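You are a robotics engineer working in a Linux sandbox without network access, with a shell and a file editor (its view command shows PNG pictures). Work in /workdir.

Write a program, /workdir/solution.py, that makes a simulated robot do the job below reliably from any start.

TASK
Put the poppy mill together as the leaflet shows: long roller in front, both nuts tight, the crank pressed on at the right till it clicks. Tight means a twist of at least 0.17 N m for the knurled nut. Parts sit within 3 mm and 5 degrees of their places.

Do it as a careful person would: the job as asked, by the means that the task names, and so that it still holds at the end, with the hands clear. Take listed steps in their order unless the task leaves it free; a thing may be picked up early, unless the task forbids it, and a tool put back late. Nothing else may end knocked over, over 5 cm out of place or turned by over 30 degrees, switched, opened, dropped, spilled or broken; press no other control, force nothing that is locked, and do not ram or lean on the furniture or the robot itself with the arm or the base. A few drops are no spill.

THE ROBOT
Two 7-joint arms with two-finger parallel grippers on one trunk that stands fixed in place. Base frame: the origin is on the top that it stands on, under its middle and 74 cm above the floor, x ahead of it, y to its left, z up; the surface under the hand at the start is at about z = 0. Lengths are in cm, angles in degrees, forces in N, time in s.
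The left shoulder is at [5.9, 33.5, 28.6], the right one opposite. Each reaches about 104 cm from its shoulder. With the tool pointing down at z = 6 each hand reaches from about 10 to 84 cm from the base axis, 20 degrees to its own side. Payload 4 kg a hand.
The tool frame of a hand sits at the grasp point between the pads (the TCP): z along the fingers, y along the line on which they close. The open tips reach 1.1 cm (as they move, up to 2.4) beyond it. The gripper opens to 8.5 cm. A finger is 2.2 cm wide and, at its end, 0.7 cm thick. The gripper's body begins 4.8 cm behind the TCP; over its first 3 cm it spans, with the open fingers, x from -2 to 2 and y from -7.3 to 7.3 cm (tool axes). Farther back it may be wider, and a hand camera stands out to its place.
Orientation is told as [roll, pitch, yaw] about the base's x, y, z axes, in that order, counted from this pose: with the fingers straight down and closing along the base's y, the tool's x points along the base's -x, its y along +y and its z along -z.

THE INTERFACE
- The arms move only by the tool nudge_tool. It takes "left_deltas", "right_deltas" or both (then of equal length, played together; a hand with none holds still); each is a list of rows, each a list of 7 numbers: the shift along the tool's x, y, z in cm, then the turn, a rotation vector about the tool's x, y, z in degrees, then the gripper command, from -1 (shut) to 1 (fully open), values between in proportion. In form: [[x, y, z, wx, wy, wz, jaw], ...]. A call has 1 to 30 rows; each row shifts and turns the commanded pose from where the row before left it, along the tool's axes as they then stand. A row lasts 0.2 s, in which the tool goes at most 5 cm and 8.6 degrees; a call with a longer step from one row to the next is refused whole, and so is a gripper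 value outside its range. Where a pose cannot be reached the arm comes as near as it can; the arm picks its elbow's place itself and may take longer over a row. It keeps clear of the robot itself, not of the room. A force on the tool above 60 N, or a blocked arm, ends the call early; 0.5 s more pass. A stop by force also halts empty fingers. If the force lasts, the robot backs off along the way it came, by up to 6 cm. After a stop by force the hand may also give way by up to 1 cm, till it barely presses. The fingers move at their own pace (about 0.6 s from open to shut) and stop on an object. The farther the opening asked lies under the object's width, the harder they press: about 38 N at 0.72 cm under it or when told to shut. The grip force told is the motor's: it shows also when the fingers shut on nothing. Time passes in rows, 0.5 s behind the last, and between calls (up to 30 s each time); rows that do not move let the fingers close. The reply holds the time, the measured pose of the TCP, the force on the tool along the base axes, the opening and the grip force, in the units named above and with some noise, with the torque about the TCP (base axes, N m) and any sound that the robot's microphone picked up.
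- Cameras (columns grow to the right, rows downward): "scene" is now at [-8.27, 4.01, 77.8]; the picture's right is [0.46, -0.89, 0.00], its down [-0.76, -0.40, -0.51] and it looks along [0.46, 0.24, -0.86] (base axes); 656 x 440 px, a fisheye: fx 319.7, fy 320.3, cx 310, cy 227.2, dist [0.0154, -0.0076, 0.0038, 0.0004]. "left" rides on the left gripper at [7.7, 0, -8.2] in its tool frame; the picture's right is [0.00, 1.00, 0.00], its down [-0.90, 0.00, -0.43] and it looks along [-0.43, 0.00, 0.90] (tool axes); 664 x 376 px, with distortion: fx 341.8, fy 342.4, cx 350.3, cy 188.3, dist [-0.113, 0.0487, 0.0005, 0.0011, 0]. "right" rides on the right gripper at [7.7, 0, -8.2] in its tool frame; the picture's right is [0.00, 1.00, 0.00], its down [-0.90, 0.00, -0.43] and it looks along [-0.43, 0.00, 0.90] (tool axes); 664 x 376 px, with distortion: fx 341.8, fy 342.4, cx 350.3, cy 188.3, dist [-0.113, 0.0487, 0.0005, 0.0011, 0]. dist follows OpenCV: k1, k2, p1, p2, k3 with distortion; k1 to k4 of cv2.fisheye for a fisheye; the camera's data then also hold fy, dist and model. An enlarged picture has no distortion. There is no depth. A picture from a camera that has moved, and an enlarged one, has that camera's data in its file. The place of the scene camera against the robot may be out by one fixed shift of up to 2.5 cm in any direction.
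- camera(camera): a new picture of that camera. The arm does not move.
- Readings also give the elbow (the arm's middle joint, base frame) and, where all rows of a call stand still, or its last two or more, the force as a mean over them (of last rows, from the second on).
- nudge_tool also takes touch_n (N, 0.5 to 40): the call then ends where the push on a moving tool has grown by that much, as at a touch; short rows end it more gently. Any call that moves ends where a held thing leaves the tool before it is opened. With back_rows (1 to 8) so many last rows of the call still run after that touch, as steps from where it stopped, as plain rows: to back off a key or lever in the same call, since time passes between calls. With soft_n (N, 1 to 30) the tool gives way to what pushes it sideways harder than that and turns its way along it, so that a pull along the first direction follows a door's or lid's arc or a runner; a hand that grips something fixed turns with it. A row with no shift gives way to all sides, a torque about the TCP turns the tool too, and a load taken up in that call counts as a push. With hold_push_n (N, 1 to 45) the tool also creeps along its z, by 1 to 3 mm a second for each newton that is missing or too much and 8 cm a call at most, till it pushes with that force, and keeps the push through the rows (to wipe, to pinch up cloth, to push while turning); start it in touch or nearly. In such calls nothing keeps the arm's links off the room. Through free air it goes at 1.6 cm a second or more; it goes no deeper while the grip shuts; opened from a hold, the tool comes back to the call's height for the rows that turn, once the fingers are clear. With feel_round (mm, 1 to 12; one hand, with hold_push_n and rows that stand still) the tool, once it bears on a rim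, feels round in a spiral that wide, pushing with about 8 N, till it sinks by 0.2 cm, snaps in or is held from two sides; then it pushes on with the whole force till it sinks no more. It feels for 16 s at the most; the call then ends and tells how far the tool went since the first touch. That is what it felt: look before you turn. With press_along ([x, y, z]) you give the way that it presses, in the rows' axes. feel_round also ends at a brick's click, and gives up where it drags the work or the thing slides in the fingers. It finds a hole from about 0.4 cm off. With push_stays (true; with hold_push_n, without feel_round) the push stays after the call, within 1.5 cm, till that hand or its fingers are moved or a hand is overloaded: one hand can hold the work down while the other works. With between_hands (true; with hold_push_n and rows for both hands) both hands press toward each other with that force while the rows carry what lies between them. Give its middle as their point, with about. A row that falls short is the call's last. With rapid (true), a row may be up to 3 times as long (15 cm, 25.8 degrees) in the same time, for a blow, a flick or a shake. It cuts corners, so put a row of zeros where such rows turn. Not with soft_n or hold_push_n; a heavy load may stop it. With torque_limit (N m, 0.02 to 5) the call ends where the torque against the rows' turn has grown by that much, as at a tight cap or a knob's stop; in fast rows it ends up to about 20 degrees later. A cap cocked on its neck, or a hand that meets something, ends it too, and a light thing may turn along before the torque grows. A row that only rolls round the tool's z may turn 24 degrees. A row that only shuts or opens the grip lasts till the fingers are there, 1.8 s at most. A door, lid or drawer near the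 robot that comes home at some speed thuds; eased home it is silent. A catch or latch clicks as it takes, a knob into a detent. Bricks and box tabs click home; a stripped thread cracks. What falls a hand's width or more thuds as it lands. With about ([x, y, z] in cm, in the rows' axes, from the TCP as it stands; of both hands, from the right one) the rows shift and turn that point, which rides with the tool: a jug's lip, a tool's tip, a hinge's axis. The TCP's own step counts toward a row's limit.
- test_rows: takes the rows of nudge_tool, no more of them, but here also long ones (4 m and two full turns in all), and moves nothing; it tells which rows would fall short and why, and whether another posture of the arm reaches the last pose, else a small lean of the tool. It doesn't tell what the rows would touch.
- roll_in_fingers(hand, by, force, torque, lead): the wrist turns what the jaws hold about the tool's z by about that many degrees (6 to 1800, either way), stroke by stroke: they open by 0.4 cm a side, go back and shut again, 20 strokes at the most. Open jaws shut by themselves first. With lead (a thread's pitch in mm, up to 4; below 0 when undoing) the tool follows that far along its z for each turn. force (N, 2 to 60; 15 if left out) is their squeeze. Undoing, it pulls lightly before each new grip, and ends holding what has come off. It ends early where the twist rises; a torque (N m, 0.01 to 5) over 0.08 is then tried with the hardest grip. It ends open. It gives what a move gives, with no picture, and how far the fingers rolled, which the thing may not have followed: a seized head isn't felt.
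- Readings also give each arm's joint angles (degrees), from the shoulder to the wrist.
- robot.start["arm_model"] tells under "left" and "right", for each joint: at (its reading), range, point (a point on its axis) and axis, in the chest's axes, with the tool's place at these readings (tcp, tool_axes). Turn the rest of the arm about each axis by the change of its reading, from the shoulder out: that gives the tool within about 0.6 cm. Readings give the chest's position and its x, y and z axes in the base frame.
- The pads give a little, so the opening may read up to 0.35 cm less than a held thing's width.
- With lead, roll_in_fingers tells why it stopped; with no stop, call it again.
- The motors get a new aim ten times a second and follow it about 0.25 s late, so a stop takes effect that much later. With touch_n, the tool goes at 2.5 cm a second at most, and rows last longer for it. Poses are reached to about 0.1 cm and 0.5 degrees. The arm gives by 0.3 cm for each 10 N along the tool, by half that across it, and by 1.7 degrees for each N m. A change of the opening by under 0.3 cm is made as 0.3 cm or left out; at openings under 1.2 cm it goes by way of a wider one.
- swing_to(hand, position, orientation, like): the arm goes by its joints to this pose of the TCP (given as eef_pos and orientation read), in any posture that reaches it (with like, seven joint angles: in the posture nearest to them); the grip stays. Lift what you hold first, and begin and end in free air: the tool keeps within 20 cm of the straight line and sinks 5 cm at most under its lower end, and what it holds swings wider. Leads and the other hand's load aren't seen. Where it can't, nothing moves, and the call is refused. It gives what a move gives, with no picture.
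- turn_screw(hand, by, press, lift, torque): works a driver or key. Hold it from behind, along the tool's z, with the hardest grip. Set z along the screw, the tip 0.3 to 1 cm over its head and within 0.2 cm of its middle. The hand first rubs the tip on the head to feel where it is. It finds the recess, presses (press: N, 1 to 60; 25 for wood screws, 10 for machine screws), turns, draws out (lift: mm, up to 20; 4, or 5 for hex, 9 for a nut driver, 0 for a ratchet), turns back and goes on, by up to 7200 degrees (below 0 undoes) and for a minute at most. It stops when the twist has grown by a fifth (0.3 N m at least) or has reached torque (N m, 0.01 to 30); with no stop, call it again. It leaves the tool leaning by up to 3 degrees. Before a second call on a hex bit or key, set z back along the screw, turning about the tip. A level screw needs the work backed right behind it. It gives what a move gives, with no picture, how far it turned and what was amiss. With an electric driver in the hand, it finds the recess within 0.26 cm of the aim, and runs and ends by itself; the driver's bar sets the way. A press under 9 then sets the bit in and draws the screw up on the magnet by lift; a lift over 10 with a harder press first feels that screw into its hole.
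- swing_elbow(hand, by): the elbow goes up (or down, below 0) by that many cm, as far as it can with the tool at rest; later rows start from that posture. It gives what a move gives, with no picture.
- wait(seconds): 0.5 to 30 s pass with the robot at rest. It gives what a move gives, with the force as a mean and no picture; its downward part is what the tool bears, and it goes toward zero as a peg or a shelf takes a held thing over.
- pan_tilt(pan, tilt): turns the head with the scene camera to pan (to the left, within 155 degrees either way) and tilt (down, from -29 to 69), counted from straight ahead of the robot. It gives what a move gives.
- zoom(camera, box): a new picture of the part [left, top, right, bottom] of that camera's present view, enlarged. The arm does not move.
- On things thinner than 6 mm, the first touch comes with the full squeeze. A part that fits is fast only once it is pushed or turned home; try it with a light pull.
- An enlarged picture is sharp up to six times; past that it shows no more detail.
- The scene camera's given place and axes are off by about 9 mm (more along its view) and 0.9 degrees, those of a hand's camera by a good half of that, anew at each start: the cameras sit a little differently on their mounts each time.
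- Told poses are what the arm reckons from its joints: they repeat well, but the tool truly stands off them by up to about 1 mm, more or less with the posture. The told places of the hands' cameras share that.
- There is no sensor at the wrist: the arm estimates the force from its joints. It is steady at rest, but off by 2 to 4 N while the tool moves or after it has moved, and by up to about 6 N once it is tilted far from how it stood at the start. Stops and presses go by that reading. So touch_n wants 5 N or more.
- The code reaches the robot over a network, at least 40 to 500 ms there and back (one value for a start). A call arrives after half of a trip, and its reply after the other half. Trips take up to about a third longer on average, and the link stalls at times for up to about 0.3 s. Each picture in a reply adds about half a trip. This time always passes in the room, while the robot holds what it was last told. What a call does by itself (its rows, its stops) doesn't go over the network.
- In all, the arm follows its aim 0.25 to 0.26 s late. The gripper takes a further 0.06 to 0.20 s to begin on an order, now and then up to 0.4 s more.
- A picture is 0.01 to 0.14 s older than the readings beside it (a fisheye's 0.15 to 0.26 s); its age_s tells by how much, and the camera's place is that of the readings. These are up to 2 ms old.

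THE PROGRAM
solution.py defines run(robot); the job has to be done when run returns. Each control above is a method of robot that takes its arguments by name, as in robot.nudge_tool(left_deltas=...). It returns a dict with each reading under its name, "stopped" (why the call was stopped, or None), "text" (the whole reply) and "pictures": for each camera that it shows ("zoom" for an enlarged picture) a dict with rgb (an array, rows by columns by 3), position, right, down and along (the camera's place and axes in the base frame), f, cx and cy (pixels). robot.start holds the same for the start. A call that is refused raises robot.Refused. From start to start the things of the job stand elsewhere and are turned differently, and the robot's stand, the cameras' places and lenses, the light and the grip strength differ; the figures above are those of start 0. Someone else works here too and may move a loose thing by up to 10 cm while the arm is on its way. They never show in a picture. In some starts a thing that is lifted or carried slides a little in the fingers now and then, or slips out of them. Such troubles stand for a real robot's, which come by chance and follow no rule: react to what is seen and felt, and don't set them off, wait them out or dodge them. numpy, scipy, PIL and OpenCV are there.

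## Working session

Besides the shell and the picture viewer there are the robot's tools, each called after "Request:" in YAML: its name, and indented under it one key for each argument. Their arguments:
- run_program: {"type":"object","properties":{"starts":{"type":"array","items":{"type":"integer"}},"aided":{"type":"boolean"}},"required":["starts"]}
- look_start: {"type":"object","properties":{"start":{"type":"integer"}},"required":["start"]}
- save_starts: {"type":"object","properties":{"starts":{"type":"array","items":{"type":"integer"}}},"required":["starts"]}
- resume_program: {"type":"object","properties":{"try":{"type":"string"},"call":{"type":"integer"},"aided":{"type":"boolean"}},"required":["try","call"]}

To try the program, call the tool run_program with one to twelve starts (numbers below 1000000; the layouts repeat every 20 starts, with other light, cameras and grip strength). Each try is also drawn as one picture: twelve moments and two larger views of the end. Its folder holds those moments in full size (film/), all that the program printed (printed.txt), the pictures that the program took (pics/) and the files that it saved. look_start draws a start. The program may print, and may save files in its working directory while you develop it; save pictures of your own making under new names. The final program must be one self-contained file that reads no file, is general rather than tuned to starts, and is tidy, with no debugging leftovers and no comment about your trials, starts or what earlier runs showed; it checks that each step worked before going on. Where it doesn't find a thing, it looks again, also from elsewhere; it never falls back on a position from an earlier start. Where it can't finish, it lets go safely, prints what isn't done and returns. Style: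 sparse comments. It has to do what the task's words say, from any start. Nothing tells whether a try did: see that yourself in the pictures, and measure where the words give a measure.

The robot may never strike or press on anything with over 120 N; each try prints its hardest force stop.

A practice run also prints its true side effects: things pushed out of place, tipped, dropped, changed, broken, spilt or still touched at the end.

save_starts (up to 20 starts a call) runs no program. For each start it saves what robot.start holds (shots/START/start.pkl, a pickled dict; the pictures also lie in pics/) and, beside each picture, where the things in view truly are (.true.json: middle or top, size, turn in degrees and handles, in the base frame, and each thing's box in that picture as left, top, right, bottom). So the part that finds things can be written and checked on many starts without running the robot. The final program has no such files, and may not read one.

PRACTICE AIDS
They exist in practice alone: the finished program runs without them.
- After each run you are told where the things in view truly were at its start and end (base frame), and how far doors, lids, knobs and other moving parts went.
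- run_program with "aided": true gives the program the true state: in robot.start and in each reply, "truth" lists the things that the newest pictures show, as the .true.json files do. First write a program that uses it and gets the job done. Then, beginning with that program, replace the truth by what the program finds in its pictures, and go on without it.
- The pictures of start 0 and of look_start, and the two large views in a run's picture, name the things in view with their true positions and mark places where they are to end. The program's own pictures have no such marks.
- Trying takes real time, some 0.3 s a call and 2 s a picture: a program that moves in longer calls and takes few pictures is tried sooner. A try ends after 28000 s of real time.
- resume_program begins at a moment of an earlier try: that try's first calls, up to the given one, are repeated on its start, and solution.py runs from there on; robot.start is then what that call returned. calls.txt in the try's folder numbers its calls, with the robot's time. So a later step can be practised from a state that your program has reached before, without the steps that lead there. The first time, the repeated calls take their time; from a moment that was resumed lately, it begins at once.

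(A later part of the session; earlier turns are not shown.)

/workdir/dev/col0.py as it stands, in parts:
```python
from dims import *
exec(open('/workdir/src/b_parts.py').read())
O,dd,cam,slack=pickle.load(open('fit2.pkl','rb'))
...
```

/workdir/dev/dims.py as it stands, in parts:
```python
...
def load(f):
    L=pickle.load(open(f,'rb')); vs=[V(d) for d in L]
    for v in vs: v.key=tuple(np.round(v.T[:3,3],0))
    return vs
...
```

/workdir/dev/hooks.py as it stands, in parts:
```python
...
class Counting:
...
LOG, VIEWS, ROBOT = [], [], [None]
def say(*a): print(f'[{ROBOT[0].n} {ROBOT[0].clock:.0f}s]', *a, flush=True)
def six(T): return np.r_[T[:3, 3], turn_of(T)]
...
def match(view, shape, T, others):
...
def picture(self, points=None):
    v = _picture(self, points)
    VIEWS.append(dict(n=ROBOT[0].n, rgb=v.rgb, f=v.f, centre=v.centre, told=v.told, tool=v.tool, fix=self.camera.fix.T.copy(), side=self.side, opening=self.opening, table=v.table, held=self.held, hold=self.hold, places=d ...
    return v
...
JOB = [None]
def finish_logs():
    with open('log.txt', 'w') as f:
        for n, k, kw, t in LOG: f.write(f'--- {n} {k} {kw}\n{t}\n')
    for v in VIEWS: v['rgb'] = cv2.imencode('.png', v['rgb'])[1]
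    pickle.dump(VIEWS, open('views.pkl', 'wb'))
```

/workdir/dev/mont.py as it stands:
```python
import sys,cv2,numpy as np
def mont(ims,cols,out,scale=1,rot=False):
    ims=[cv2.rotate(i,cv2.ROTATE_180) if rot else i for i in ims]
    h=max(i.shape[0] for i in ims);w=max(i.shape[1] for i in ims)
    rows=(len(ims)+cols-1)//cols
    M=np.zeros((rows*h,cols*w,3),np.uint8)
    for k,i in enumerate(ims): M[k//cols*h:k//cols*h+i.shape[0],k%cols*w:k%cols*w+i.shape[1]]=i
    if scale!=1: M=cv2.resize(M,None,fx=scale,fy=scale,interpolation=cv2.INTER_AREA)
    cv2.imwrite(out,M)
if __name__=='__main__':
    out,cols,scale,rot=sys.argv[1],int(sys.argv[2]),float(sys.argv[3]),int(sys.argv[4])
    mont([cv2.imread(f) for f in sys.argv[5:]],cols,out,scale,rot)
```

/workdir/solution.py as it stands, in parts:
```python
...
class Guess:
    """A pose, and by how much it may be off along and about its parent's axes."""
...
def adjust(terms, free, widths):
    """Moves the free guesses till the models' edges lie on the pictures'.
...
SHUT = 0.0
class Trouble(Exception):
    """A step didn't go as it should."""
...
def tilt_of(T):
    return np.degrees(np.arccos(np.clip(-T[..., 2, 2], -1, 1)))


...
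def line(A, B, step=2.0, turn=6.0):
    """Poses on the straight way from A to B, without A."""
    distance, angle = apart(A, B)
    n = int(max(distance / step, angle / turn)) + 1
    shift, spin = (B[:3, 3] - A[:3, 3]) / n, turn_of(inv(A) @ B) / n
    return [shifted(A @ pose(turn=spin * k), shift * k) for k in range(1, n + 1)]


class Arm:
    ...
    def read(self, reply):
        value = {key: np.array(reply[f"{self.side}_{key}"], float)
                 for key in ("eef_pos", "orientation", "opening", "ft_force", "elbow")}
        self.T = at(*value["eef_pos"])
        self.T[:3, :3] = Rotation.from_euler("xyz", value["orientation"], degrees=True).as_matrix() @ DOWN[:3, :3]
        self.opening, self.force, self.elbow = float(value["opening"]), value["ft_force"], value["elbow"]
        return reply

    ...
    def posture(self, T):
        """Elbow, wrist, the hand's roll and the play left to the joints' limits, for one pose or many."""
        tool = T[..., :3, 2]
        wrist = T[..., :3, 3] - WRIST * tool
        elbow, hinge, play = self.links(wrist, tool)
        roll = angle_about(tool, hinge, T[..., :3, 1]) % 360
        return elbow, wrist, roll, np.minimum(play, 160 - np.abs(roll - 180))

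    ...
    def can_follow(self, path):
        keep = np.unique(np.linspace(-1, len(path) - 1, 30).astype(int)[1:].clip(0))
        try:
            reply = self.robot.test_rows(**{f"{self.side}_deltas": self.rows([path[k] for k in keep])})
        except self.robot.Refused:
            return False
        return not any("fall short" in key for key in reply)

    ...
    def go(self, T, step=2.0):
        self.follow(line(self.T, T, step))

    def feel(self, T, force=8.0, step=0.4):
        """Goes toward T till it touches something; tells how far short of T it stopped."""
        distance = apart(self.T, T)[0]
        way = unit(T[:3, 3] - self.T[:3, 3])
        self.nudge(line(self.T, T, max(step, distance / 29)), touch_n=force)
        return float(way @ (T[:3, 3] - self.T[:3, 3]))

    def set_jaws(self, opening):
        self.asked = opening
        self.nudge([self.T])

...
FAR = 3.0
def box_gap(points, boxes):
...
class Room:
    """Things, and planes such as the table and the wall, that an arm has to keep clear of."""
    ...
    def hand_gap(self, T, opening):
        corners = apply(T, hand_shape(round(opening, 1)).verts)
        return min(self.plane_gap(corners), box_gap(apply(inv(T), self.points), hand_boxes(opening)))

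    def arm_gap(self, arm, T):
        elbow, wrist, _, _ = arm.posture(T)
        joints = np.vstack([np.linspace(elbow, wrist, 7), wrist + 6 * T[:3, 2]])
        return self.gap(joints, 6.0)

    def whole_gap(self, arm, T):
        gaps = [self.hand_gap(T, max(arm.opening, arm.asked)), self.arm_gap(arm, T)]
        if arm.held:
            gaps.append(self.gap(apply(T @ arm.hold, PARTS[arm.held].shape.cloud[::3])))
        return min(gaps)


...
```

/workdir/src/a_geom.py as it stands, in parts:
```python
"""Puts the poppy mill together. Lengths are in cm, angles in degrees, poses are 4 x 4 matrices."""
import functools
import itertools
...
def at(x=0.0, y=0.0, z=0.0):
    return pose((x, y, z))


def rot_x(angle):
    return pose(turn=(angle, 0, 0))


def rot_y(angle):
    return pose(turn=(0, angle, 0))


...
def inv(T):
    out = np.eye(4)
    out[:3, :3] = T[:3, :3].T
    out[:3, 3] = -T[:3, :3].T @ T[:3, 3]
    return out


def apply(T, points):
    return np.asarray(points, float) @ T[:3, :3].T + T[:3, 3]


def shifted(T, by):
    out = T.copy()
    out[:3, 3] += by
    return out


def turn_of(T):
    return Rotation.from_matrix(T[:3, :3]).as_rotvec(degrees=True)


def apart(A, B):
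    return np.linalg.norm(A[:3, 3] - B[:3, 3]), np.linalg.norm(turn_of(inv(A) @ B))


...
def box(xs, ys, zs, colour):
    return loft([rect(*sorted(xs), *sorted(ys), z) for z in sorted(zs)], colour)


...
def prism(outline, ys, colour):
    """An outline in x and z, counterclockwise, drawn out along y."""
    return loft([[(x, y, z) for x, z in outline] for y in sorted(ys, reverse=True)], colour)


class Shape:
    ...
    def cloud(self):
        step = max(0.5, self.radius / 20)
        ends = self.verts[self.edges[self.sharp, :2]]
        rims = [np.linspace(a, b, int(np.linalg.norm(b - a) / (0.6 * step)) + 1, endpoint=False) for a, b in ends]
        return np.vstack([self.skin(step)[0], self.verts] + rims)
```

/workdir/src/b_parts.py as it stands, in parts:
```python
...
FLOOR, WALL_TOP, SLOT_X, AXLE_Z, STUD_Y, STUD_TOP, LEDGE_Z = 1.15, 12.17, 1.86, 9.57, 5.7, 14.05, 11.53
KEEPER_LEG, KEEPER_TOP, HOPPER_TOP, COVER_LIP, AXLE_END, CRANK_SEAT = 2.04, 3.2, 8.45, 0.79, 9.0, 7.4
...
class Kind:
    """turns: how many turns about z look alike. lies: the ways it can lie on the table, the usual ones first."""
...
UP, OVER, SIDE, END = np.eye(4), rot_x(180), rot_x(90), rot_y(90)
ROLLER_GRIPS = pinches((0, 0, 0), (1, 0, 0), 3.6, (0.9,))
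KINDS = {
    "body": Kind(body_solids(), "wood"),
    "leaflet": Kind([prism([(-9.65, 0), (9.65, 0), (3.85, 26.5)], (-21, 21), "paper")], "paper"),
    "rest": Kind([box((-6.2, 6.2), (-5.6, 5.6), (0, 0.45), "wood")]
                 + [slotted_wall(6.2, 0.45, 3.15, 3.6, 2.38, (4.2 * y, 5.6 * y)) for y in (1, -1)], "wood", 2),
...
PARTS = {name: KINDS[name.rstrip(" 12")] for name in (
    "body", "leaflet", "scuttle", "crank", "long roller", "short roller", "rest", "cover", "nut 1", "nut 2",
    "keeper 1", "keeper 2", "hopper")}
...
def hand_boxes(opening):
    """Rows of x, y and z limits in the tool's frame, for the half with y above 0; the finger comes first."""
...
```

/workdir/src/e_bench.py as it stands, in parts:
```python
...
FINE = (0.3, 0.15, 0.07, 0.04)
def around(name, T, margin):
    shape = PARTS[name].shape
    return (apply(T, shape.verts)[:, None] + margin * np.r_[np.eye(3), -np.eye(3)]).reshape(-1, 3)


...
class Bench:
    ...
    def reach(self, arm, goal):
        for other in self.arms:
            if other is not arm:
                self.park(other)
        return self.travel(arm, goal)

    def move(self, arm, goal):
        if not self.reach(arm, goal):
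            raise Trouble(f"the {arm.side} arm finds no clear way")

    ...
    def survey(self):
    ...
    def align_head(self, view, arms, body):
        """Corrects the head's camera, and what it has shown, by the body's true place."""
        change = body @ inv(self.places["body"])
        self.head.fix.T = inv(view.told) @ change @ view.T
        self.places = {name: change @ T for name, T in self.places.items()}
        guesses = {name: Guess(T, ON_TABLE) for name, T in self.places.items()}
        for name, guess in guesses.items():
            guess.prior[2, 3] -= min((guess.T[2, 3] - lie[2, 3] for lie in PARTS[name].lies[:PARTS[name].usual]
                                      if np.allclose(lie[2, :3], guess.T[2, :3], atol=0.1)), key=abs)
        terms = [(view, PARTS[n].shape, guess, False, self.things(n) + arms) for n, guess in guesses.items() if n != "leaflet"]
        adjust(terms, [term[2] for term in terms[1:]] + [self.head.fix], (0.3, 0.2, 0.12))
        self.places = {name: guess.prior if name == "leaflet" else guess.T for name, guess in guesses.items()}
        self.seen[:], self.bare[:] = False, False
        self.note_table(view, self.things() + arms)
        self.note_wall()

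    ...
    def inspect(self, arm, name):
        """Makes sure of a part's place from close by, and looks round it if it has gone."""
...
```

Request:
run_program:
  starts: [0]

```text
start 0: the program ran to its end; ended at 64 s after 40 calls; force stops 0; side effects: none; picture: runs/012_start0/film.png
truly, at the start (base frame, cm): meal scuttle middle [21.8, 5.5, 2.5], turned -119.0 degrees; long roller middle [22.6, -11.0, 2.8], turned 31.0 degrees; short roller middle [15.8, -13.5, 2.8], turned 31.0 degrees; axle keeper middle [39.7, 40.9, 1.6], turned 66.0 degrees; axle keeper middle [30.0, 18.5, 1.6], turned 6.0 degrees; seed hopper middle [60.6, 8.2, 4.3], turned 101.0 degrees; hopper cover middle [35.5, -21.4, 1.8], turned -171.0 degrees; knurled nut middle [41.7, 20.8, 0.8], turned -78.0 degrees; knurled nut middle [43.4, 27.5, 0.8], turned 173.0 degrees; mill crank middle [24.9, -29.5, 1.1], turned -75.0 degrees; leaflet middle [66.0, -32.7, 13.3], turned -87.0 degrees; roller rest middle [18.9, -11.6, 1.6], turned -59.0 degrees
truly, at the end (base frame, cm): meal scuttle middle [21.8, 5.5, 2.5], turned -119.0 degrees; long roller middle [22.6, -11.0, 2.8], turned 31.0 degrees; short roller middle [15.8, -13.5, 2.8], turned 31.0 degrees; axle keeper middle [39.7, 40.9, 1.6], turned 66.0 degrees; axle keeper middle [30.0, 18.5, 1.6], turned 6.0 degrees; seed hopper middle [60.6, 8.2, 4.3], turned 101.0 degrees; hopper cover middle [35.5, -21.4, 1.8], turned -171.0 degrees; knurled nut middle [41.7, 20.8, 0.8], turned -78.0 degrees; knurled nut middle [43.4, 27.5, 0.8], turned 173.0 degrees; mill crank middle [24.9, -29.5, 1.1], turned -75.0 degrees; roller rest middle [18.9, -11.6, 1.6], turned -59.0 degrees; leaflet middle [66.0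, -32.7, 13.3], turned -87.0 degrees
[12 6s]   find scene body 0.88 [40.02  1.03  0.74  0.    0.    0.25]
[12 6s]   find scene leaflet 0.46 [ 68.22 -32.57  -0.94   0.     0.     1.88]
[12 6s]   find scene scuttle 0.87 [ 22.99   5.93   0.54   0.    -0.   -28.79]
[12 6s]   find scene crank 0.82 [ 27.43 -24.79   1.18  74.99 -57.33 -58.33]
[12 6s]   find scene long roller 0.72 [22.45 -8.89  2.93 -0.   -0.   31.26]
[12 6s]   find scene short roller 0.73 [ 16.23 -12.75   2.75  -0.    -0.    30.57]
[12 6s]   find scene rest 0.82 [ 19.09 -10.71   0.79   0.    -0.    31.5 ]
[12 6s]   find scene cover 0.84 [ 36.02 -20.54   0.38  -0.    -0.    99.59]
[12 6s]   find scene nut 0.86 [44.04 29.01 -0.06  0.   -0.   -0.33]
[12 6s]   find scene nut 0.86 [42.24 22.13  0.03  0.   -0.   -1.76]
[12 6s]   find scene keeper 0.9 [ 39.88  42.3    0.47  -0.    -0.   155.47]
[12 6s]   find scene keeper 0.89 [30.04 19.45  0.88  0.   -0.   96.92]
[12 6s]   find scene hopper 0.91 [  60.7     9.37    0.71   -0.      0.   -168.68]
[17 34s]   find left body 0.86 [39.58  0.35 -0.04  0.12  0.01 -0.01]
[26 44s]   match <genexpr> body [0.86 1.  ]
[26 44s]   match <genexpr> body [0.84 1.  ]
[26 44s]   match <genexpr> body [0.81 1.  ]
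[26 44s]   match <genexpr> body [0.84 1.  ]
[31 54s]   find right body 0.83 [39.8  -0.01  0.22 -0.06  0.45  0.17]
[40 64s]   match <genexpr> body [0.84 1.  ]
[40 64s]   match <genexpr> body [0.81 1.  ]
[40 64s]   match <genexpr> body [0.81 1.  ]
[40 64s]   match <genexpr> body [0.83 1.  ]
[40 64s] left [-0.23  0.21  0.09  0.29 -0.3  -0.1 ] elbow off [-2.3   2.66 -0.17]
[40 64s] right [ 0.   -0.37  0.25 -0.38 -0.08  0.19] elbow off [-3.17  4.48 -0.58]
[40 64s] head [0.49 0.67 0.64 0.06 0.33 0.22] wall [[-1. -0.  0. 76.]]
[40 64s] missing []
```

```bash
cd /workdir; python3 - <<'E'
s=open('src/b_parts.py').read()
s=s.replace('''    "leaflet": Kind([prism([(-9.65, 0), (9.65, 0), (3.85, 26.5)], (-21, 21), "paper")], "paper"),
''','''    "leaflet": Kind([prism([(-9.65, 0), (-9.3, 0), (4.2, 26.35), (3.85, 26.5)], (-21, 21), "paper"),
                     box((-9.2, 9.65), (-21, 21), (0, 0.3), "paper")], "paper"),
''')
s=s.replace("3.6, (0.9,))","3.6, (0.9, 0.6))")
open('src/b_parts.py','w').write(s)
s=open('src/e_bench.py').read()
s=s.replace('''for n, guess in guesses.items() if n != "leaflet"]''','''for n, guess in guesses.items()]''')
s=s.replace('''(0.3, 0.2, 0.12))
        self.places = {name: guess.prior if name == "leaflet" else guess.T for name, guess in guesses.items()}''','''(0.5, 0.3, 0.2, 0.12))
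        self.places = {name: guess.T for name, guess in guesses.items()}''')
open('src/e_bench.py','w').write(s)
E
cat > src/f_handle.py <<'E'


# ---------------------------------------------------------------- taking and placing

BACK = 8.0
Way = collections.namedtuple("Way", "cost poses")
Plan = collections.namedtuple("Plan", "arm grip width opening poses")


def strain(arm, T):
    """How awkward tool poses are, and the hand's roll in them."""
    _, wrist, roll, play = arm.posture(T)
    cost = tilt_of(T) / 20 + 8 / np.maximum(play, 1) + np.linalg.norm(wrist - arm.shoulder, axis=-1) / 60
    return np.where((play > 1) & (tilt_of(T) < 92), cost, np.inf), roll


def squeeze_cost(gap):
    return np.inf if gap < 0.1 else 4 * max(0, 0.7 - gap)


class Handler(Bench):
    def pick_cost(self, arm, name, grip, width, room, own):
        """What it costs to close in on a grip, and how wide to open for it."""
        T = self.places[name] @ grip
        if box_gap(apply(inv(T), own), hand_boxes(min(width + 0.5, 8.5))) < 0.05:
            return np.inf, 0
        lifted = shifted(T, 3 * Z)
        if min(room.arm_gap(arm, T), room.arm_gap(arm, T @ at(z=-BACK))) < 1 or room.hand_gap(lifted, width) < 0.1:
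            return np.inf, 0
        best = (np.inf, 0)
        for extra in (2.2, 1.5, 0.9):
            opening = min(width + extra, 8.5)
            cost = (2.2 - extra) / 2
            for back in (0, 1.5, 3, 5, BACK):
                if cost < best[0]:
                    P = T @ at(z=-back)
                    near = 2 * box_gap(apply(inv(P), own), hand_boxes(opening))
                    cost = max(cost, squeeze_cost(min(room.hand_gap(P, opening), near + 0.05)))
            best = min(best, (cost, opening))
        return best

    def place_cost(self, arm, poses, width, room):
        path = [poses[0]] + [T for A, B in zip(poses, poses[1:]) for T in line(A, B)]
        if min(room.arm_gap(arm, T) for T in poses) < 1:
            return np.inf
        checks = [(poses[-1] @ at(z=-back), min(width + 0.6, 8.5)) for back in (0, 1.5, 3, 5)] + [(T, width) for T in path]
        gap = FAR
        for T, opening in checks:
            if gap >= 0.1:
                gap = min(gap, room.hand_gap(T, opening))
        return squeeze_cost(gap) / 2

    def choose(self, name, ways, upright=False, ignore=()):
        """The best arm, grip and way for a part. A way is a list of the part's poses that ends at its place."""
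        kind, here = PARTS[name], self.places[name]
        grips = np.array([grip for grip, _, _ in kind.grips])
        pick_room, place_room = self.room(None, name), self.room(None, name, *ignore)
        clutter = Room([(PARTS[n].shape, T) for n, T in self.places.items()
                        if n not in (name, "body", *self.fitted, *ignore)] + [(self.trunk, np.eye(4))], self.walls)
        ways = [way for way in ways if self.way_gap(name, way.poses, clutter) > 0.4]
        if not ways:
            return None
        ends = np.array([[[way.poses[k] @ S for k in (0, -1)] for S in kind.alike] for way in ways])
        options = []
        for a, arm in enumerate(self.arms):
            start, roll = strain(arm, here @ grips)
            start = np.maximum(start, strain(arm, here @ grips @ at(z=-BACK))[0]) + [cost for _, _, cost in kind.grips]
            start += np.where(tilt_of(here @ grips) < 70, 0, np.inf) + self.spurned[name, arm.side]
            usable = np.flatnonzero(np.isfinite(start))
            tools = ends[:, :, :, None] @ grips[usable]
            finish, end_roll = strain(arm, tools)
            total = finish.max(2) + np.abs(end_roll[:, :, 1] - roll[usable]) / 200 + start[usable]
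            total += np.array([way.cost for way in ways])[:, None, None]
            if upright:
                total[tilt_of(tools[:, :, 1]) > 3] = np.inf
            options += [(total[w, s, g], a, w, s, usable[g]) for w, s, g in np.argwhere(np.isfinite(total))]
        own, picks, puts, best = apply(here, kind.shape.cloud), {}, {}, (np.inf, None)
        for cost, a, w, s, g in sorted(options):
            if cost >= best[0] - 0.2 or len(puts) > 1500:
                break
            arm, (grip, width, _) = self.arms[a], kind.grips[g]
            if (a, g) not in picks:
                picks[a, g] = self.pick_cost(arm, name, grip, width, pick_room, own)
            if cost + picks[a, g][0] >= best[0]:
                continue
            poses = [T @ kind.alike[s] for T in ways[w].poses]
            key = (a, w, (np.round(poses[-1] @ grip, 2) + 0.0).tobytes())
            if key not in puts:
                puts[key] = self.place_cost(arm, [T @ grip for T in poses], width, place_room)
            if cost + picks[a, g][0] + puts[key] < best[0]:
                best = (cost + picks[a, g][0] + puts[key], Plan(arm, grip, width, picks[a, g][1], poses))
        return best[1]

    def way_gap(self, name, poses, room):
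        path = [poses[0]] + [T for A, B in zip(poses, poses[1:]) for T in line(A, B)]
        return min(room.gap(apply(T, PARTS[name].shape.cloud[::2])) for T in path)

    def take(self, name, plan):
        """Picks a part up; tells whether it lay as the plan had it."""
        arm, expected = plan.arm, self.places[name]
        arm.asked = plan.opening
        if not self.reach(arm, expected @ plan.grip @ at(z=-BACK)):
            self.spurned[name, arm.side] += 1.5
            return False
        self.inspect(arm, name)
        distance, angle = apart(expected, self.places[name])
        if distance > 0.6 or angle > 8:
            return False
        T = self.places[name] @ plan.grip
        if not arm.can_follow(line(arm.T, T) + line(T, shifted(T, 3 * Z))):
            self.spurned[name, arm.side] += 1.5
            return False
        arm.go(T @ at(z=-4.5))
        if arm.feel(T, 10) > 0.25:
            raise Trouble(f"the fingers met something on their way to the {name}")
        arm.set_jaws(SHUT)
        if not -0.45 < arm.opening - plan.width < 0.35:
            arm.set_jaws(plan.opening)
            raise Trouble(f"the fingers didn't close on the {name}")
        arm.held, arm.hold = name, inv(plan.grip)
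        del self.places[name]
        arm.go(shifted(T, 3 * Z), 0.7)
        return True

    def sight(self, arm, anchor, focus):
        """Measures in one picture how the part sits in the hand and where the anchor is; tells the latter."""
        name, shape = arm.held, PARTS[arm.held].shape
        view = arm.picture(np.vstack([around(name, arm.T @ arm.hold, 0.8), focus + 2.5 * np.r_[np.eye(3), -np.eye(3)]]))
        hiders, hold = self.hiders(arm, name), Guess(arm.hold, (0.3, 0.06, 0.3, 1, 5, 1))
        adjust([(view, shape, hold, True, hiders)], [hold], FINE)
        if match(view, shape, arm.T @ hold.T, hiders)[0] < 0.4:
            raise Trouble(f"the {name} doesn't sit in the fingers as it was taken")
        arm.hold = hold.T
        base = Guess(self.places[anchor], (0.07, 0.07, 0.04, 0.05, 0.05, 0.15))
        adjust([(view, PARTS[anchor].shape, base, False, self.hiders(arm, anchor))], [base], FINE[1:])
        match(view, PARTS[anchor].shape, base.T, self.hiders(arm, anchor))
        return base.T

    def let_go(self, arm, width):
        name, room = arm.held, self.room(arm)
        opening = next((min(width + extra, 8.5) for extra in (2, 1.2)
                        if min(room.hand_gap(arm.T @ at(z=-back), min(width + extra, 8.5)) for back in (0, 2, 4)) > 0.25),
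                       min(width + 0.7, 8.5))
        self.places[name] = arm.T @ arm.hold
        arm.held = None
        arm.set_jaws(opening)
        self.withdraw(arm)

    def withdraw(self, arm):
        room, T = self.room(arm), arm.T
        for back in np.arange(1, 17):
            further = arm.T @ at(z=-back)
            if arm.posture(further)[3] < 0 or back > 3 and room.whole_gap(arm, further) < 0.1:
                break
            T = further
            if back >= 6 and room.whole_gap(arm, T) > 2.3:
                break
        arm.go(T, 1.2)

    def check(self, arm, name, anchor):
        """Measures a part that was just put down; tells its pose against the anchor."""
        T, hiders = self.places[name], self.hiders(arm, name)
        view = arm.picture(around(name, T, 3))
        part, base = Guess(T, (0.3, 0.3, 0.3, 3, 3, 3)), Guess(self.places[anchor], (0.07, 0.07, 0.04, 0.05, 0.05, 0.15))
        adjust([(view, PARTS[name].shape, part, False, hiders), (view, PARTS[anchor].shape, base, False, self.hiders(arm, anchor))],
               [part, base], FINE)
        if match(view, PARTS[name].shape, part.T, hiders)[0] < 0.35:
            raise Trouble(f"the {name} isn't to be seen where it was put")
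        self.places[name] = self.places[anchor] @ inv(base.T) @ part.T
        return inv(base.T) @ part.T
E
cat > src/g_job.py <<'E'


# ---------------------------------------------------------------- the leaflet's steps

def scuttle_ways():
    return [Way(lift / 8, [at(-13.3, 0, FLOOR + lift), at(-2, 0, FLOOR + lift), at(-2, 0, FLOOR + 0.25), at(-0.4, 0, FLOOR + 0.25),
                           at(-0.4, 0, FLOOR)]) for lift in (0.8, 2.2, 3.7)]


def lowered(place, height, short_by=(0,)):
    return [Way(2.5 * gap, [shifted(place, height * Z), shifted(place, gap * Z)]) for gap in short_by]


def crank_ways():
    return [Way(abs(swing) / 60, [at(-SLOT_X, -y, AXLE_Z) @ rot_y(90 + swing) @ rot_x(90) for y in (AXLE_END + 1.2, CRANK_SEAT)])
            for swing in range(-90, 91, 15)]


Step = collections.namedtuple("Step", "names anchor ways")
STEPS = [
    Step(["scuttle"], "body", scuttle_ways()),
    Step(["long roller"], "body", lowered(at(-SLOT_X, 0, AXLE_Z), 5.2)),
    Step(["short roller"], "body", lowered(at(SLOT_X, 0, AXLE_Z), 5.2, (0, 0.3, 0.6, 1, 1.5, 2, 2.6))),
    *[Step(["keeper 1", "keeper 2"], "body", lowered(at(0, y, WALL_TOP - KEEPER_LEG), 3)) for y in (STUD_Y, -STUD_Y)],
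    *[Step(["nut 1", "nut 2"], "body", lowered(at(0, y, STUD_TOP - 0.1), 1.2)) for y in (STUD_Y, -STUD_Y)],
    Step(["crank"], "body", crank_ways()),
    Step(["hopper"], "body", lowered(at(z=LEDGE_Z), 4.5)),
    Step(["cover"], "hopper", lowered(at(z=HOPPER_TOP - COVER_LIP), 4)),
]


class Job(Handler):
    def __init__(self, robot):
        super().__init__(robot)
        self.spurned = collections.defaultdict(float)

    def fit(self, step):
        name = next(n for n in step.names if n not in self.fitted)
        for _ in range(5):
            anchor = self.places[step.anchor]
            ways = [Way(way.cost, [anchor @ T for T in way.poses]) for way in step.ways]
            plan = self.choose(name, ways, upright="nut" in name)
            if plan is None:
                raise Trouble(f"no grip for the {name}")
            if self.take(name, plan):
                break
        else:
            raise Trouble(f"can't take the {name}")
        arm, poses = plan.arm, [inv(anchor) @ T for T in plan.poses]
        self.move(arm, anchor @ poses[0] @ inv(arm.hold))
        anchor = self.sight(arm, step.anchor, apply(anchor @ poses[1], (0, 0, 0)))
        tools = [anchor @ T @ inv(arm.hold) for T in poses]
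        arm.go(tools[0])
        if "nut" in name:
            self.screw_on(arm, tools)
        elif name == "crank":
            self.press_on(arm, tools)
        else:
            for T in tools[1:-1]:
                if arm.feel(T) > 0.3:
                    raise Trouble(f"the {name} catches on its way in")
            if arm.feel(shifted(tools[-1], -0.1 * Z)) > 0.3:
                raise Trouble(f"the {name} doesn't go down")
        self.let_go(arm, plan.width)
        found = self.check(arm, name, step.anchor)
        say('CHECK', name, six(found), 'aimed', six(poses[-1]))
        self.fitted.append(name)
E
sed -i 's/^import functools/import collections\nimport functools/' src/a_geom.py
cat > dev/main.py <<'E'


def _wrap(cls, name, before=None, after=None):
    f = getattr(cls, name)
    def g(self, *a, **k):
        t0 = time.process_time()
        if before: before(self, *a, **k)
        r = f(self, *a, **k)
        if after: after(self, r, time.process_time() - t0, *a, **k)
        return r
    setattr(cls, name, g)
def _plan(self, p, dt, name, *a, **k):
    if p is None: say('choose', name, 'NONE', k, f'{dt:.1f}s'); return
    A, B = self.places[name] @ p.grip, p.poses[-1] @ p.grip
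    say('choose', name, p.arm.side, 'w', p.width, 'open', p.opening, 'pick', A[:3, 3], f'tilt {tilt_of(A):.0f} roll {p.arm.posture(A)[2]:.0f} play {p.arm.posture(A)[3]:.0f}',
        'put', B[:3, 3], f'tilt {tilt_of(B):.0f} roll {p.arm.posture(B)[2]:.0f} play {p.arm.posture(B)[3]:.0f}', f'{dt:.1f}s')
_wrap(Handler, 'choose', after=_plan)
_wrap(Arm, 'feel', after=lambda s, r, dt, T, *a, **k: say('  feel short', round(r, 2), 'err', six(inv(T) @ s.T), 'F', s.force))
_wrap(Arm, 'set_jaws', after=lambda s, r, dt, o: say('  jaws', o, s.opening, 'F', s.force))
_wrap(Handler, 'sight', before=lambda s, arm, *a: setattr(s, '_h', arm.hold), after=lambda s, r, dt, arm, anchor, *a: say('  sight hold', (arm.hold - s._h)[:3, 3], turn_of(arm.hold @ inv(s._h)), 'anchor', six(inv(s.places[anchor]) @ r)))
_wrap(Bench, 'inspect', before=lambda s, arm, n: setattr(s, '_p', s.places[n]), after=lambda s, r, dt, arm, n: say('  inspect', n, six(s.places[n]), 'moved', np.round(apart(s._p, s.places[n]), 2)))
_wrap(Bench, 'travel', after=lambda s, r, dt, arm, goal: say('  travel', arm.side, r, goal[:3, 3], 'err', six(inv(goal) @ arm.T), 'elbow off', round(float(np.linalg.norm(arm.elbow - arm.posture(arm.T)[0]))), f'{dt:.1f}s'))
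def snapshot(job):
    arms = [{k: v for k, v in a.__dict__.items() if k != 'robot'} for a in job.arms]
    flat = lambda c: dict(T=c.fix.T, table=c.table)
    for a in arms: a['camera'] = flat(a['camera'])
    d = {k: v for k, v in job.__dict__.items() if k not in ('robot', 'arms', 'head', 'trunk') and k[0] != '_'}
    pickle.dump((d, arms, flat(job.head)), open(f'state{ROBOT[0].n}.pkl', 'wb'))
def restore(robot, path):
    d, arms, head = pickle.load(open(path, 'rb'))
    start0 = pickle.load(open(os.path.dirname(path) + '/start.pkl', 'rb'))
    now, robot.start = robot.start, start0
    job = Job(robot); job.__dict__.update(d); pickle.dump(start0, open('start.pkl', 'wb'))
    job.head.fix.T, job.head.table = head['T'], head['table']
    for a, s in zip(job.arms, arms):
        c = s.pop('camera'); a.__dict__.update(s); a.camera.fix.T, a.camera.table = c['T'], c['table']
    return job
def run(robot):
    ROBOT[0] = robot = Counting(robot, int(RESUME.split('state')[-1][:-4]) if RESUME else 0)
    try:
        if RESUME: job = JOB[0] = restore(robot, '/workdir/runs/' + RESUME)
        else:
            pickle.dump(dict(robot.start), open('start.pkl', 'wb'))
            job = JOB[0] = Job(robot); job.survey()
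        for step in STEPS[len(job.fitted):UPTO]:
            snapshot(job); say('==== STEP', step.names)
            job.fit(step)
        snapshot(job); say('END')
    except Trouble as e: say('TROUBLE', e)
    finally: finish_logs()
E
cat > dev/mk.sh <<'E'
#!/bin/bash
# usage: mk.sh UPTO [RESUME] [extra file]
cd /workdir
(cat src/*.py dev/hooks.py; echo "UPTO, RESUME = ${1:-None}, '${2}'"; cat dev/main.py $3) > solution.py
python3 -c "import ast;ast.parse(open('solution.py').read())"
E
chmod +x dev/mk.sh; dev/mk.sh 5
```

```text
(no output)
```

Request:
run_program:
  starts: [0]

```text
start 0: the program ran to its end; ended at 190 s after 131 calls; force stops 0; side effects: none; picture: runs/013_start0/film.png
truly, at the start (base frame, cm): meal scuttle middle [21.8, 5.5, 2.5], turned -119.0 degrees; long roller middle [22.6, -11.0, 2.8], turned 31.0 degrees; short roller middle [15.8, -13.5, 2.8], turned 31.0 degrees; axle keeper middle [39.7, 40.9, 1.6], turned 66.0 degrees; axle keeper middle [30.0, 18.5, 1.6], turned 6.0 degrees; seed hopper middle [60.6, 8.2, 4.3], turned 101.0 degrees; hopper cover middle [35.5, -21.4, 1.8], turned -171.0 degrees; knurled nut middle [41.7, 20.8, 0.8], turned -78.0 degrees; knurled nut middle [43.4, 27.5, 0.8], turned 173.0 degrees; mill crank middle [24.9, -29.5, 1.1], turned -75.0 degrees; leaflet middle [66.0, -32.7, 13.3], turned -87.0 degrees; roller rest middle [18.9, -11.6, 1.6], turned -59.0 degrees
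truly, at the end (base frame, cm): meal scuttle middle [38.3, 0.0, 3.7], turned -90.0 degrees; long roller middle [37.9, -1.5, 9.6], turned 0.0 degrees; short roller middle [41.6, 0.0, 9.6], turned 0.0 degrees; axle keeper middle [39.8, 5.7, 11.8], turned 90.0 degrees; axle keeper middle [31.8, 19.7, 1.6], turned 58.0 degrees; seed hopper middle [60.6, 8.2, 4.3], turned 101.0 degrees; hopper cover middle [35.5, -21.4, 1.8], turned -171.0 degrees; knurled nut middle [41.7, 20.8, 0.8], turned -78.0 degrees; knurled nut middle [43.4, 27.5, 0.8], turned 173.0 degrees; mill crank middle [24.9, -29.5, 1.1], turned -75.0 degrees; roller rest middle [18.7, -11.7, 1.6], turned -59.0 degrees
] anchor [ 0.02 -0.03 -0.01 -0.   -0.05 -0.03]
[97 144s]   feel short -0.05 err [-0.02  0.01  0.06 -0.02 -0.08 -0.14] F [-2.7  0.6 -2.8]
[98 146s]   jaws 5.6 5.56 F [-3.2  0.3 -0.3]
[100 147s]   match check short roller [0.88 0.42]
[100 147s] CHECK short roller [ 1.97 -0.18  9.77 -2.01 29.65  0.6 ] aimed [ 1.86  0.   10.57  0.   30.   -0.  ]
[100 147s] ==== STEP ['keeper 1', 'keeper 2']
[100 147s] choose keeper 1 left w 2.4 open 4.6 pick [39.69 41.06  4.69] tilt 0 roll 218 play 16 put [39.76  5.71 14.82] tilt 0 roll 141 play 42 0.1s
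[104 153s]   travel left True [39.69 41.06 12.69] err [ 0.04  0.07  0.04  0.   -0.2   0.07] elbow off 2 0.1s
[105 153s]   match inspect keeper [0.81 1.  ]
[105 153s]   inspect keeper 1 [ 39.6   40.83  -0.01  -0.04  -0.01 155.44] moved [0.25 0.18]
[108 157s]   feel short 0.04 err [ 0.    0.03 -0.04  0.09  0.18  0.14] F [-3.   1.9 -1.2]
[109 158s]   jaws 0.0 2.39 F [-3.1  1.8 -0.6]
[114 165s]   travel left True [39.76  5.71 17.82] err [-0.   -0.   -0.02  0.2  -0.1  -0.16] elbow off 2 0.1s
[115 165s]   match sight keeper [0.7  0.86]
[115 165s]   match sight body [0.8  0.14]
[115 165s]   sight hold [-0.06 -0.    0.09] [ 0.06 -0.81  0.17] anchor [-0.02 -0.04 -0.02  0.01 -0.   -0.  ]
[117 168s]   feel short 0.09 err [ 0.02 -0.04 -0.09 -0.24 -0.01  0.01] F [-1.4  0.6  1.6]
[118 169s]   jaws 4.4 4.41 F [-1.3  1.2  0.1]
[120 171s]   match check keeper [0.71 0.96]
[120 171s] CHECK keeper 1 [   0.02    5.71   10.23    0.71    0.24 -179.93] aimed [  0.     5.7   10.13   0.     0.   180.  ]
[120 171s] ==== STEP ['keeper 1', 'keeper 2']
[120 171s] choose keeper 2 right w 2.4 open 4.6 pick [29.95 18.49  4.69] tilt 0 roll 149 play 43 put [39.75 -5.69 14.82] tilt 0 roll 219 play 42 0.1s
[122 176s]   travel left True [25.8  52.8  41.05] err [ 0.07  0.21 -0.09 -0.3   0.1   0.32] elbow off 3 0.0s
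[125 183s]   travel right True [29.95 18.49 12.69] err [-0.06 -0.01 -0.01  0.2   0.1   0.  ] elbow off 4 0.1s
[126 183s]   match inspect keeper [0.88 1.  ]
[126 183s]   inspect keeper 2 [29.97 18.47 -0.03  0.03 -0.03 96.41] moved [0.05 0.04]
[129 187s]   feel short -0.05 err [ 0.03  0.07  0.05  0.   -0.23 -0.29] F [-1.3  0.7 -0.8]
[130 188s]   jaws 0.0 2.39 F [-1.1  0.5 -0.7]
[131 190s]    > nudge_tool stopped in row 5 (right hand): the held thing left the tool; the commanded pose is now the measured one []
[131 190s] TROUBLE the right arm was held up: stopped in row 5 (right hand): the held thing left the tool; the commanded pose is now the measured one
```

```bash
cd /workdir; sed -n 20,200p runs/013_start0/printed.txt | head -62; ls runs/013_start0; tail -12 runs/013_start0/log.txt
```

```text
[26 42s]   match <genexpr> body [0.86 1.  ]
[26 42s]   match <genexpr> body [0.85 1.  ]
[26 42s]   match <genexpr> body [0.81 1.  ]
[26 42s]   match <genexpr> body [0.84 1.  ]
[28 48s]   travel left True [25.8  52.8  41.05] err [-0.1   0.15 -0.19 -0.    0.2   0.2 ] elbow off 4 0.0s
[30 52s]   travel right True [35.99  1.03 25.22] err [-0.09 -0.01  0.    0.3   0.    0.2 ] elbow off 5 0.1s
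[31 52s]   find right body 0.85 [39.8  -0.    0.22 -0.03  0.44  0.16]
[33 55s]   travel right True [38.78  3.77 25.22] err [ 0.04  0.01 -0.03  0.1  -0.   -0.2 ] elbow off 3 0.0s
[36 58s]   travel right True [43.16  1.91 25.22] err [ 0.01  0.05  0.03 -0.1   0.3   0.3 ] elbow off 1 0.0s
[39 61s]   travel right True [41.68 -3.42 25.22] err [-0.08 -0.05 -0.06  0.5  -0.3  -0.3 ] elbow off 5 0.0s
[40 61s]   match <genexpr> body [0.84 1.  ]
[40 61s]   match <genexpr> body [0.81 1.  ]
[40 61s]   match <genexpr> body [0.81 1.  ]
[40 61s]   match <genexpr> body [0.83 1.  ]
[40 61s] ==== STEP ['scuttle']
[40 61s] choose scuttle right w 0.45 open 2.6500000000000004 pick [17.62  7.79  6.46] tilt 0 roll 193 play 27 put [33.59  0.02  7.61] tilt 0 roll 140 play 30 0.1s
[42 66s]   travel right True [17.62  7.79 14.46] err [ 0.06  0.08  0.02 -0.3  -0.4   0.27] elbow off 1 0.0s
[43 66s]   match inspect scuttle [0.75 1.  ]
[43 66s]   inspect scuttle [ 22.7    4.99  -0.02   0.4    0.04 -29.06] moved [0.05 0.41]
[46 70s]   feel short -0.05 err [ 0.02 -0.08  0.05  0.06 -0.08  0.04] F [ 0.5 -0.5 -0.6]
[47 71s]   jaws 0.0 0.48 F [ 0.7 -1.1 -0.9]
[50 74s]   travel right True [20.69  0.03 11.31] err [-0.09  0.08 -0.03  0.1  -0.   -0.36] elbow off 4 0.0s
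[51 74s]   match sight scuttle [0.74 0.78]
[51 74s]   match sight body [0.79 0.04]
[51 74s]   sight hold [ 0.01 -0.04 -0.03] [-0.22 -0.32 -0.09] anchor [-0.01 -0.01 -0.01 -0.    0.    0.02]
[53 82s]   feel short -0.05 err [ 0.19  0.05  0.06 -0.42 -0.41  0.17] F [-0.7  0.  -3.6]
[54 84s]   feel short -0.02 err [-0.07 -0.04  0.01 -0.12  0.08 -0.33] F [-0.7 -0.1 -2.1]
[55 86s]   feel short 0.04 err [-0.01 -0.04  0.06  0.18 -0.01 -0.03] F [-0.4 -0.3 -2.2]
[56 86s]   feel short 0.09 err [ 0.05  0.02 -0.1  -0.12  0.09 -0.03] F [ 0.8 -0.2 -0.1]
[57 88s]   jaws 2.45 2.48 F [0.8 0.2 0. ]
[59 90s]   match check scuttle [0.78 0.56]
[59 90s] CHECK scuttle [-0.48  0.01  1.24 -0.15  0.45 -0.28] aimed [-0.4   0.    1.15  0.    0.    0.  ]
[59 90s] ==== STEP ['long roller']
[59 90s] choose long roller left w 3.6 open 5.800000000000001 pick [21.83 -9.71  4.27] tilt 0 roll 169 play 28 put [37.9   0.01 11.07] tilt 0 roll 224 play 38 0.1s
[61 94s]   travel right True [ 25.8  -52.8   41.05] err [-0.13 -0.06  0.03  0.3   0.1   0.28] elbow off 2 0.1s
[64 102s]   travel left True [21.83 -9.71 12.27] err [-0.01 -0.01 -0.1   0.1  -0.   -0.1 ] elbow off 5 0.1s
[65 102s]   match inspect long roller [0.76 0.92]
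[65 102s]   inspect long roller [ 21.95 -10.     2.93   0.25   0.07  31.  ] moved [0.35 0.26]
[68 106s]   feel short 0.09 err [ 0.01 -0.05 -0.09  0.1   0.06 -0.1 ] F [-1.8 -0.7 -0.1]
[69 108s]   jaws 0.0 3.53 F [ 0.3 -0.6 -0.3]
[74 114s]   travel left True [37.9   0.01 16.27] err [ 0.07 -0.02 -0.08 -0.   -0.1  -0.06] elbow off 6 0.1s
[75 114s]   match sight long roller [0.77 0.85]
[75 114s]   match sight body [0.85 0.56]
[75 114s]   sight hold [-0.22  0.    0.26] [0.   0.19 0.1 ] anchor [-0.01 -0.03 -0.04 -0.01 -0.   -0.02]
[77 118s]    > nudge_tool stopped in row 14 (left hand): the force on the tool changed by as much as was asked; the commanded pose now lies on the row's line, as far along as the tool got []
[77 118s]   feel short 0.08 err [ 0.06 -0.   -0.08 -0.    0.08  0.32] F [-1.8  1.4 -0.7]
[78 119s]   jaws 5.6 5.56 F [-2.4  1.1  1.6]
[80 121s]   match check long roller [0.72 0.67]
[80 121s] CHECK long roller [-1.89 -0.11  9.58 -0.05  0.74 -0.21] aimed [-1.86  0.    9.57  0.    0.    0.  ]
[80 121s] ==== STEP ['short roller']
[80 121s] choose short roller left w 3.6 open 5.800000000000001 pick [ 15.6  -13.45   4.57] tilt 0 roll 161 play 31 put [42.51  0.01 12.12] tilt 30 roll 242 play 26 1.6s
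[84 127s]   travel left True [ 15.6  -13.45  12.57] err [ 0.06  0.02 -0.01 -0.3   0.2  -0.16] elbow off 5 0.0s
[85 127s]   match inspect short roller [0.88 0.91]
[85 127s]   inspect short roller [ 15.59 -13.53   2.69  -0.02  -0.    31.04] moved [0.12 0.8 ]
[88 132s]   feel short -0.05 err [ 0.05  0.02  0.05  0.2   0.08 -0.36] F [-2.2  0.9  0.3]
[89 133s]   jaws 0.0 3.57 F [-2.7  0.5  0.5]
[94 141s]   travel left True [42.51  0.01 16.32] err [ 0.03 -0.06  0.03  0.   -0.33 -0.03] elbow off 8 0.1s
[95 141s]   match sight short roller [0.72 0.84]
[95 141s]   match sight body [0.87 0.59]
[95 141s]   sight hold [-0.07 -0.   -0.02] [ 0.03 -0.02  0.36] anchor [ 0.02 -0.03 -0.01 -0.   -0.05 -0.03]
[97 144s]   feel short -0.05 err [-0.02  0.01  0.06 -0.02 -0.08 -0.14] F [-2.7  0.6 -2.8]
[98 146s]   jaws 5.6 5.56 F [-3.2  0.3 -0.3]
calls.txt
film
film.png
log.txt
o017_find_body.jpg
o026_body.jpg
o031_find_body.jpg
o040_body.jpg
o043_scuttle.jpg
o051_body.jpg
o051_scuttle.jpg
o059_scuttle.jpg
o065_long_roller.jpg
o075_body.jpg
o075_long_roller.jpg
o080_long_roller.jpg
o085_short_roller.jpg
o095_body.jpg
o095_short_roller.jpg
o100_short_roller.jpg
o105_keeper.jpg
o115_body.jpg
o115_keeper.jpg
o120_keeper.jpg
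o126_keeper.jpg
pics
printed.txt
solution.py
start.pkl
state100.pkl
state120.pkl
state40.pkl
state59.pkl
state80.pkl
views.pkl
right_orientation: [0.1, 0.4, -83.3]
right_ft_force: [2.1, -0.8, -0.8]
right_moment: [-0.01, 0.26, -0.12]
right_opening: 0.0
right_finger_force: 27.0
right_joint angles: [57.5, 48.7, -13.8, 77.6, 12.5, 54.8, 22.8]
right_elbow: [23.39, -6.71, 56.5]
right joints allow a turn about the tool's z of: [240.0, -180.0]
chest position: [-0.0, 0.0, 28.58]
chest axes: [[1.0, 0.0, 0.0], [0.0, 1.0, 0.0], [0.0, 0.0, 1.0]]
head pan, tilt: [0.0, 62.1]
stopped in row 5 (right hand): the held thing left the tool; the commanded pose is now the measured one
```

```bash
cd /workdir/runs/013_start0; python3 ../../dev/mont.py /tmp/m.png 4 0.72 0 $(ls o0[4-9]*.jpg o1*.jpg | head -20)
```

```text
(no output)
```

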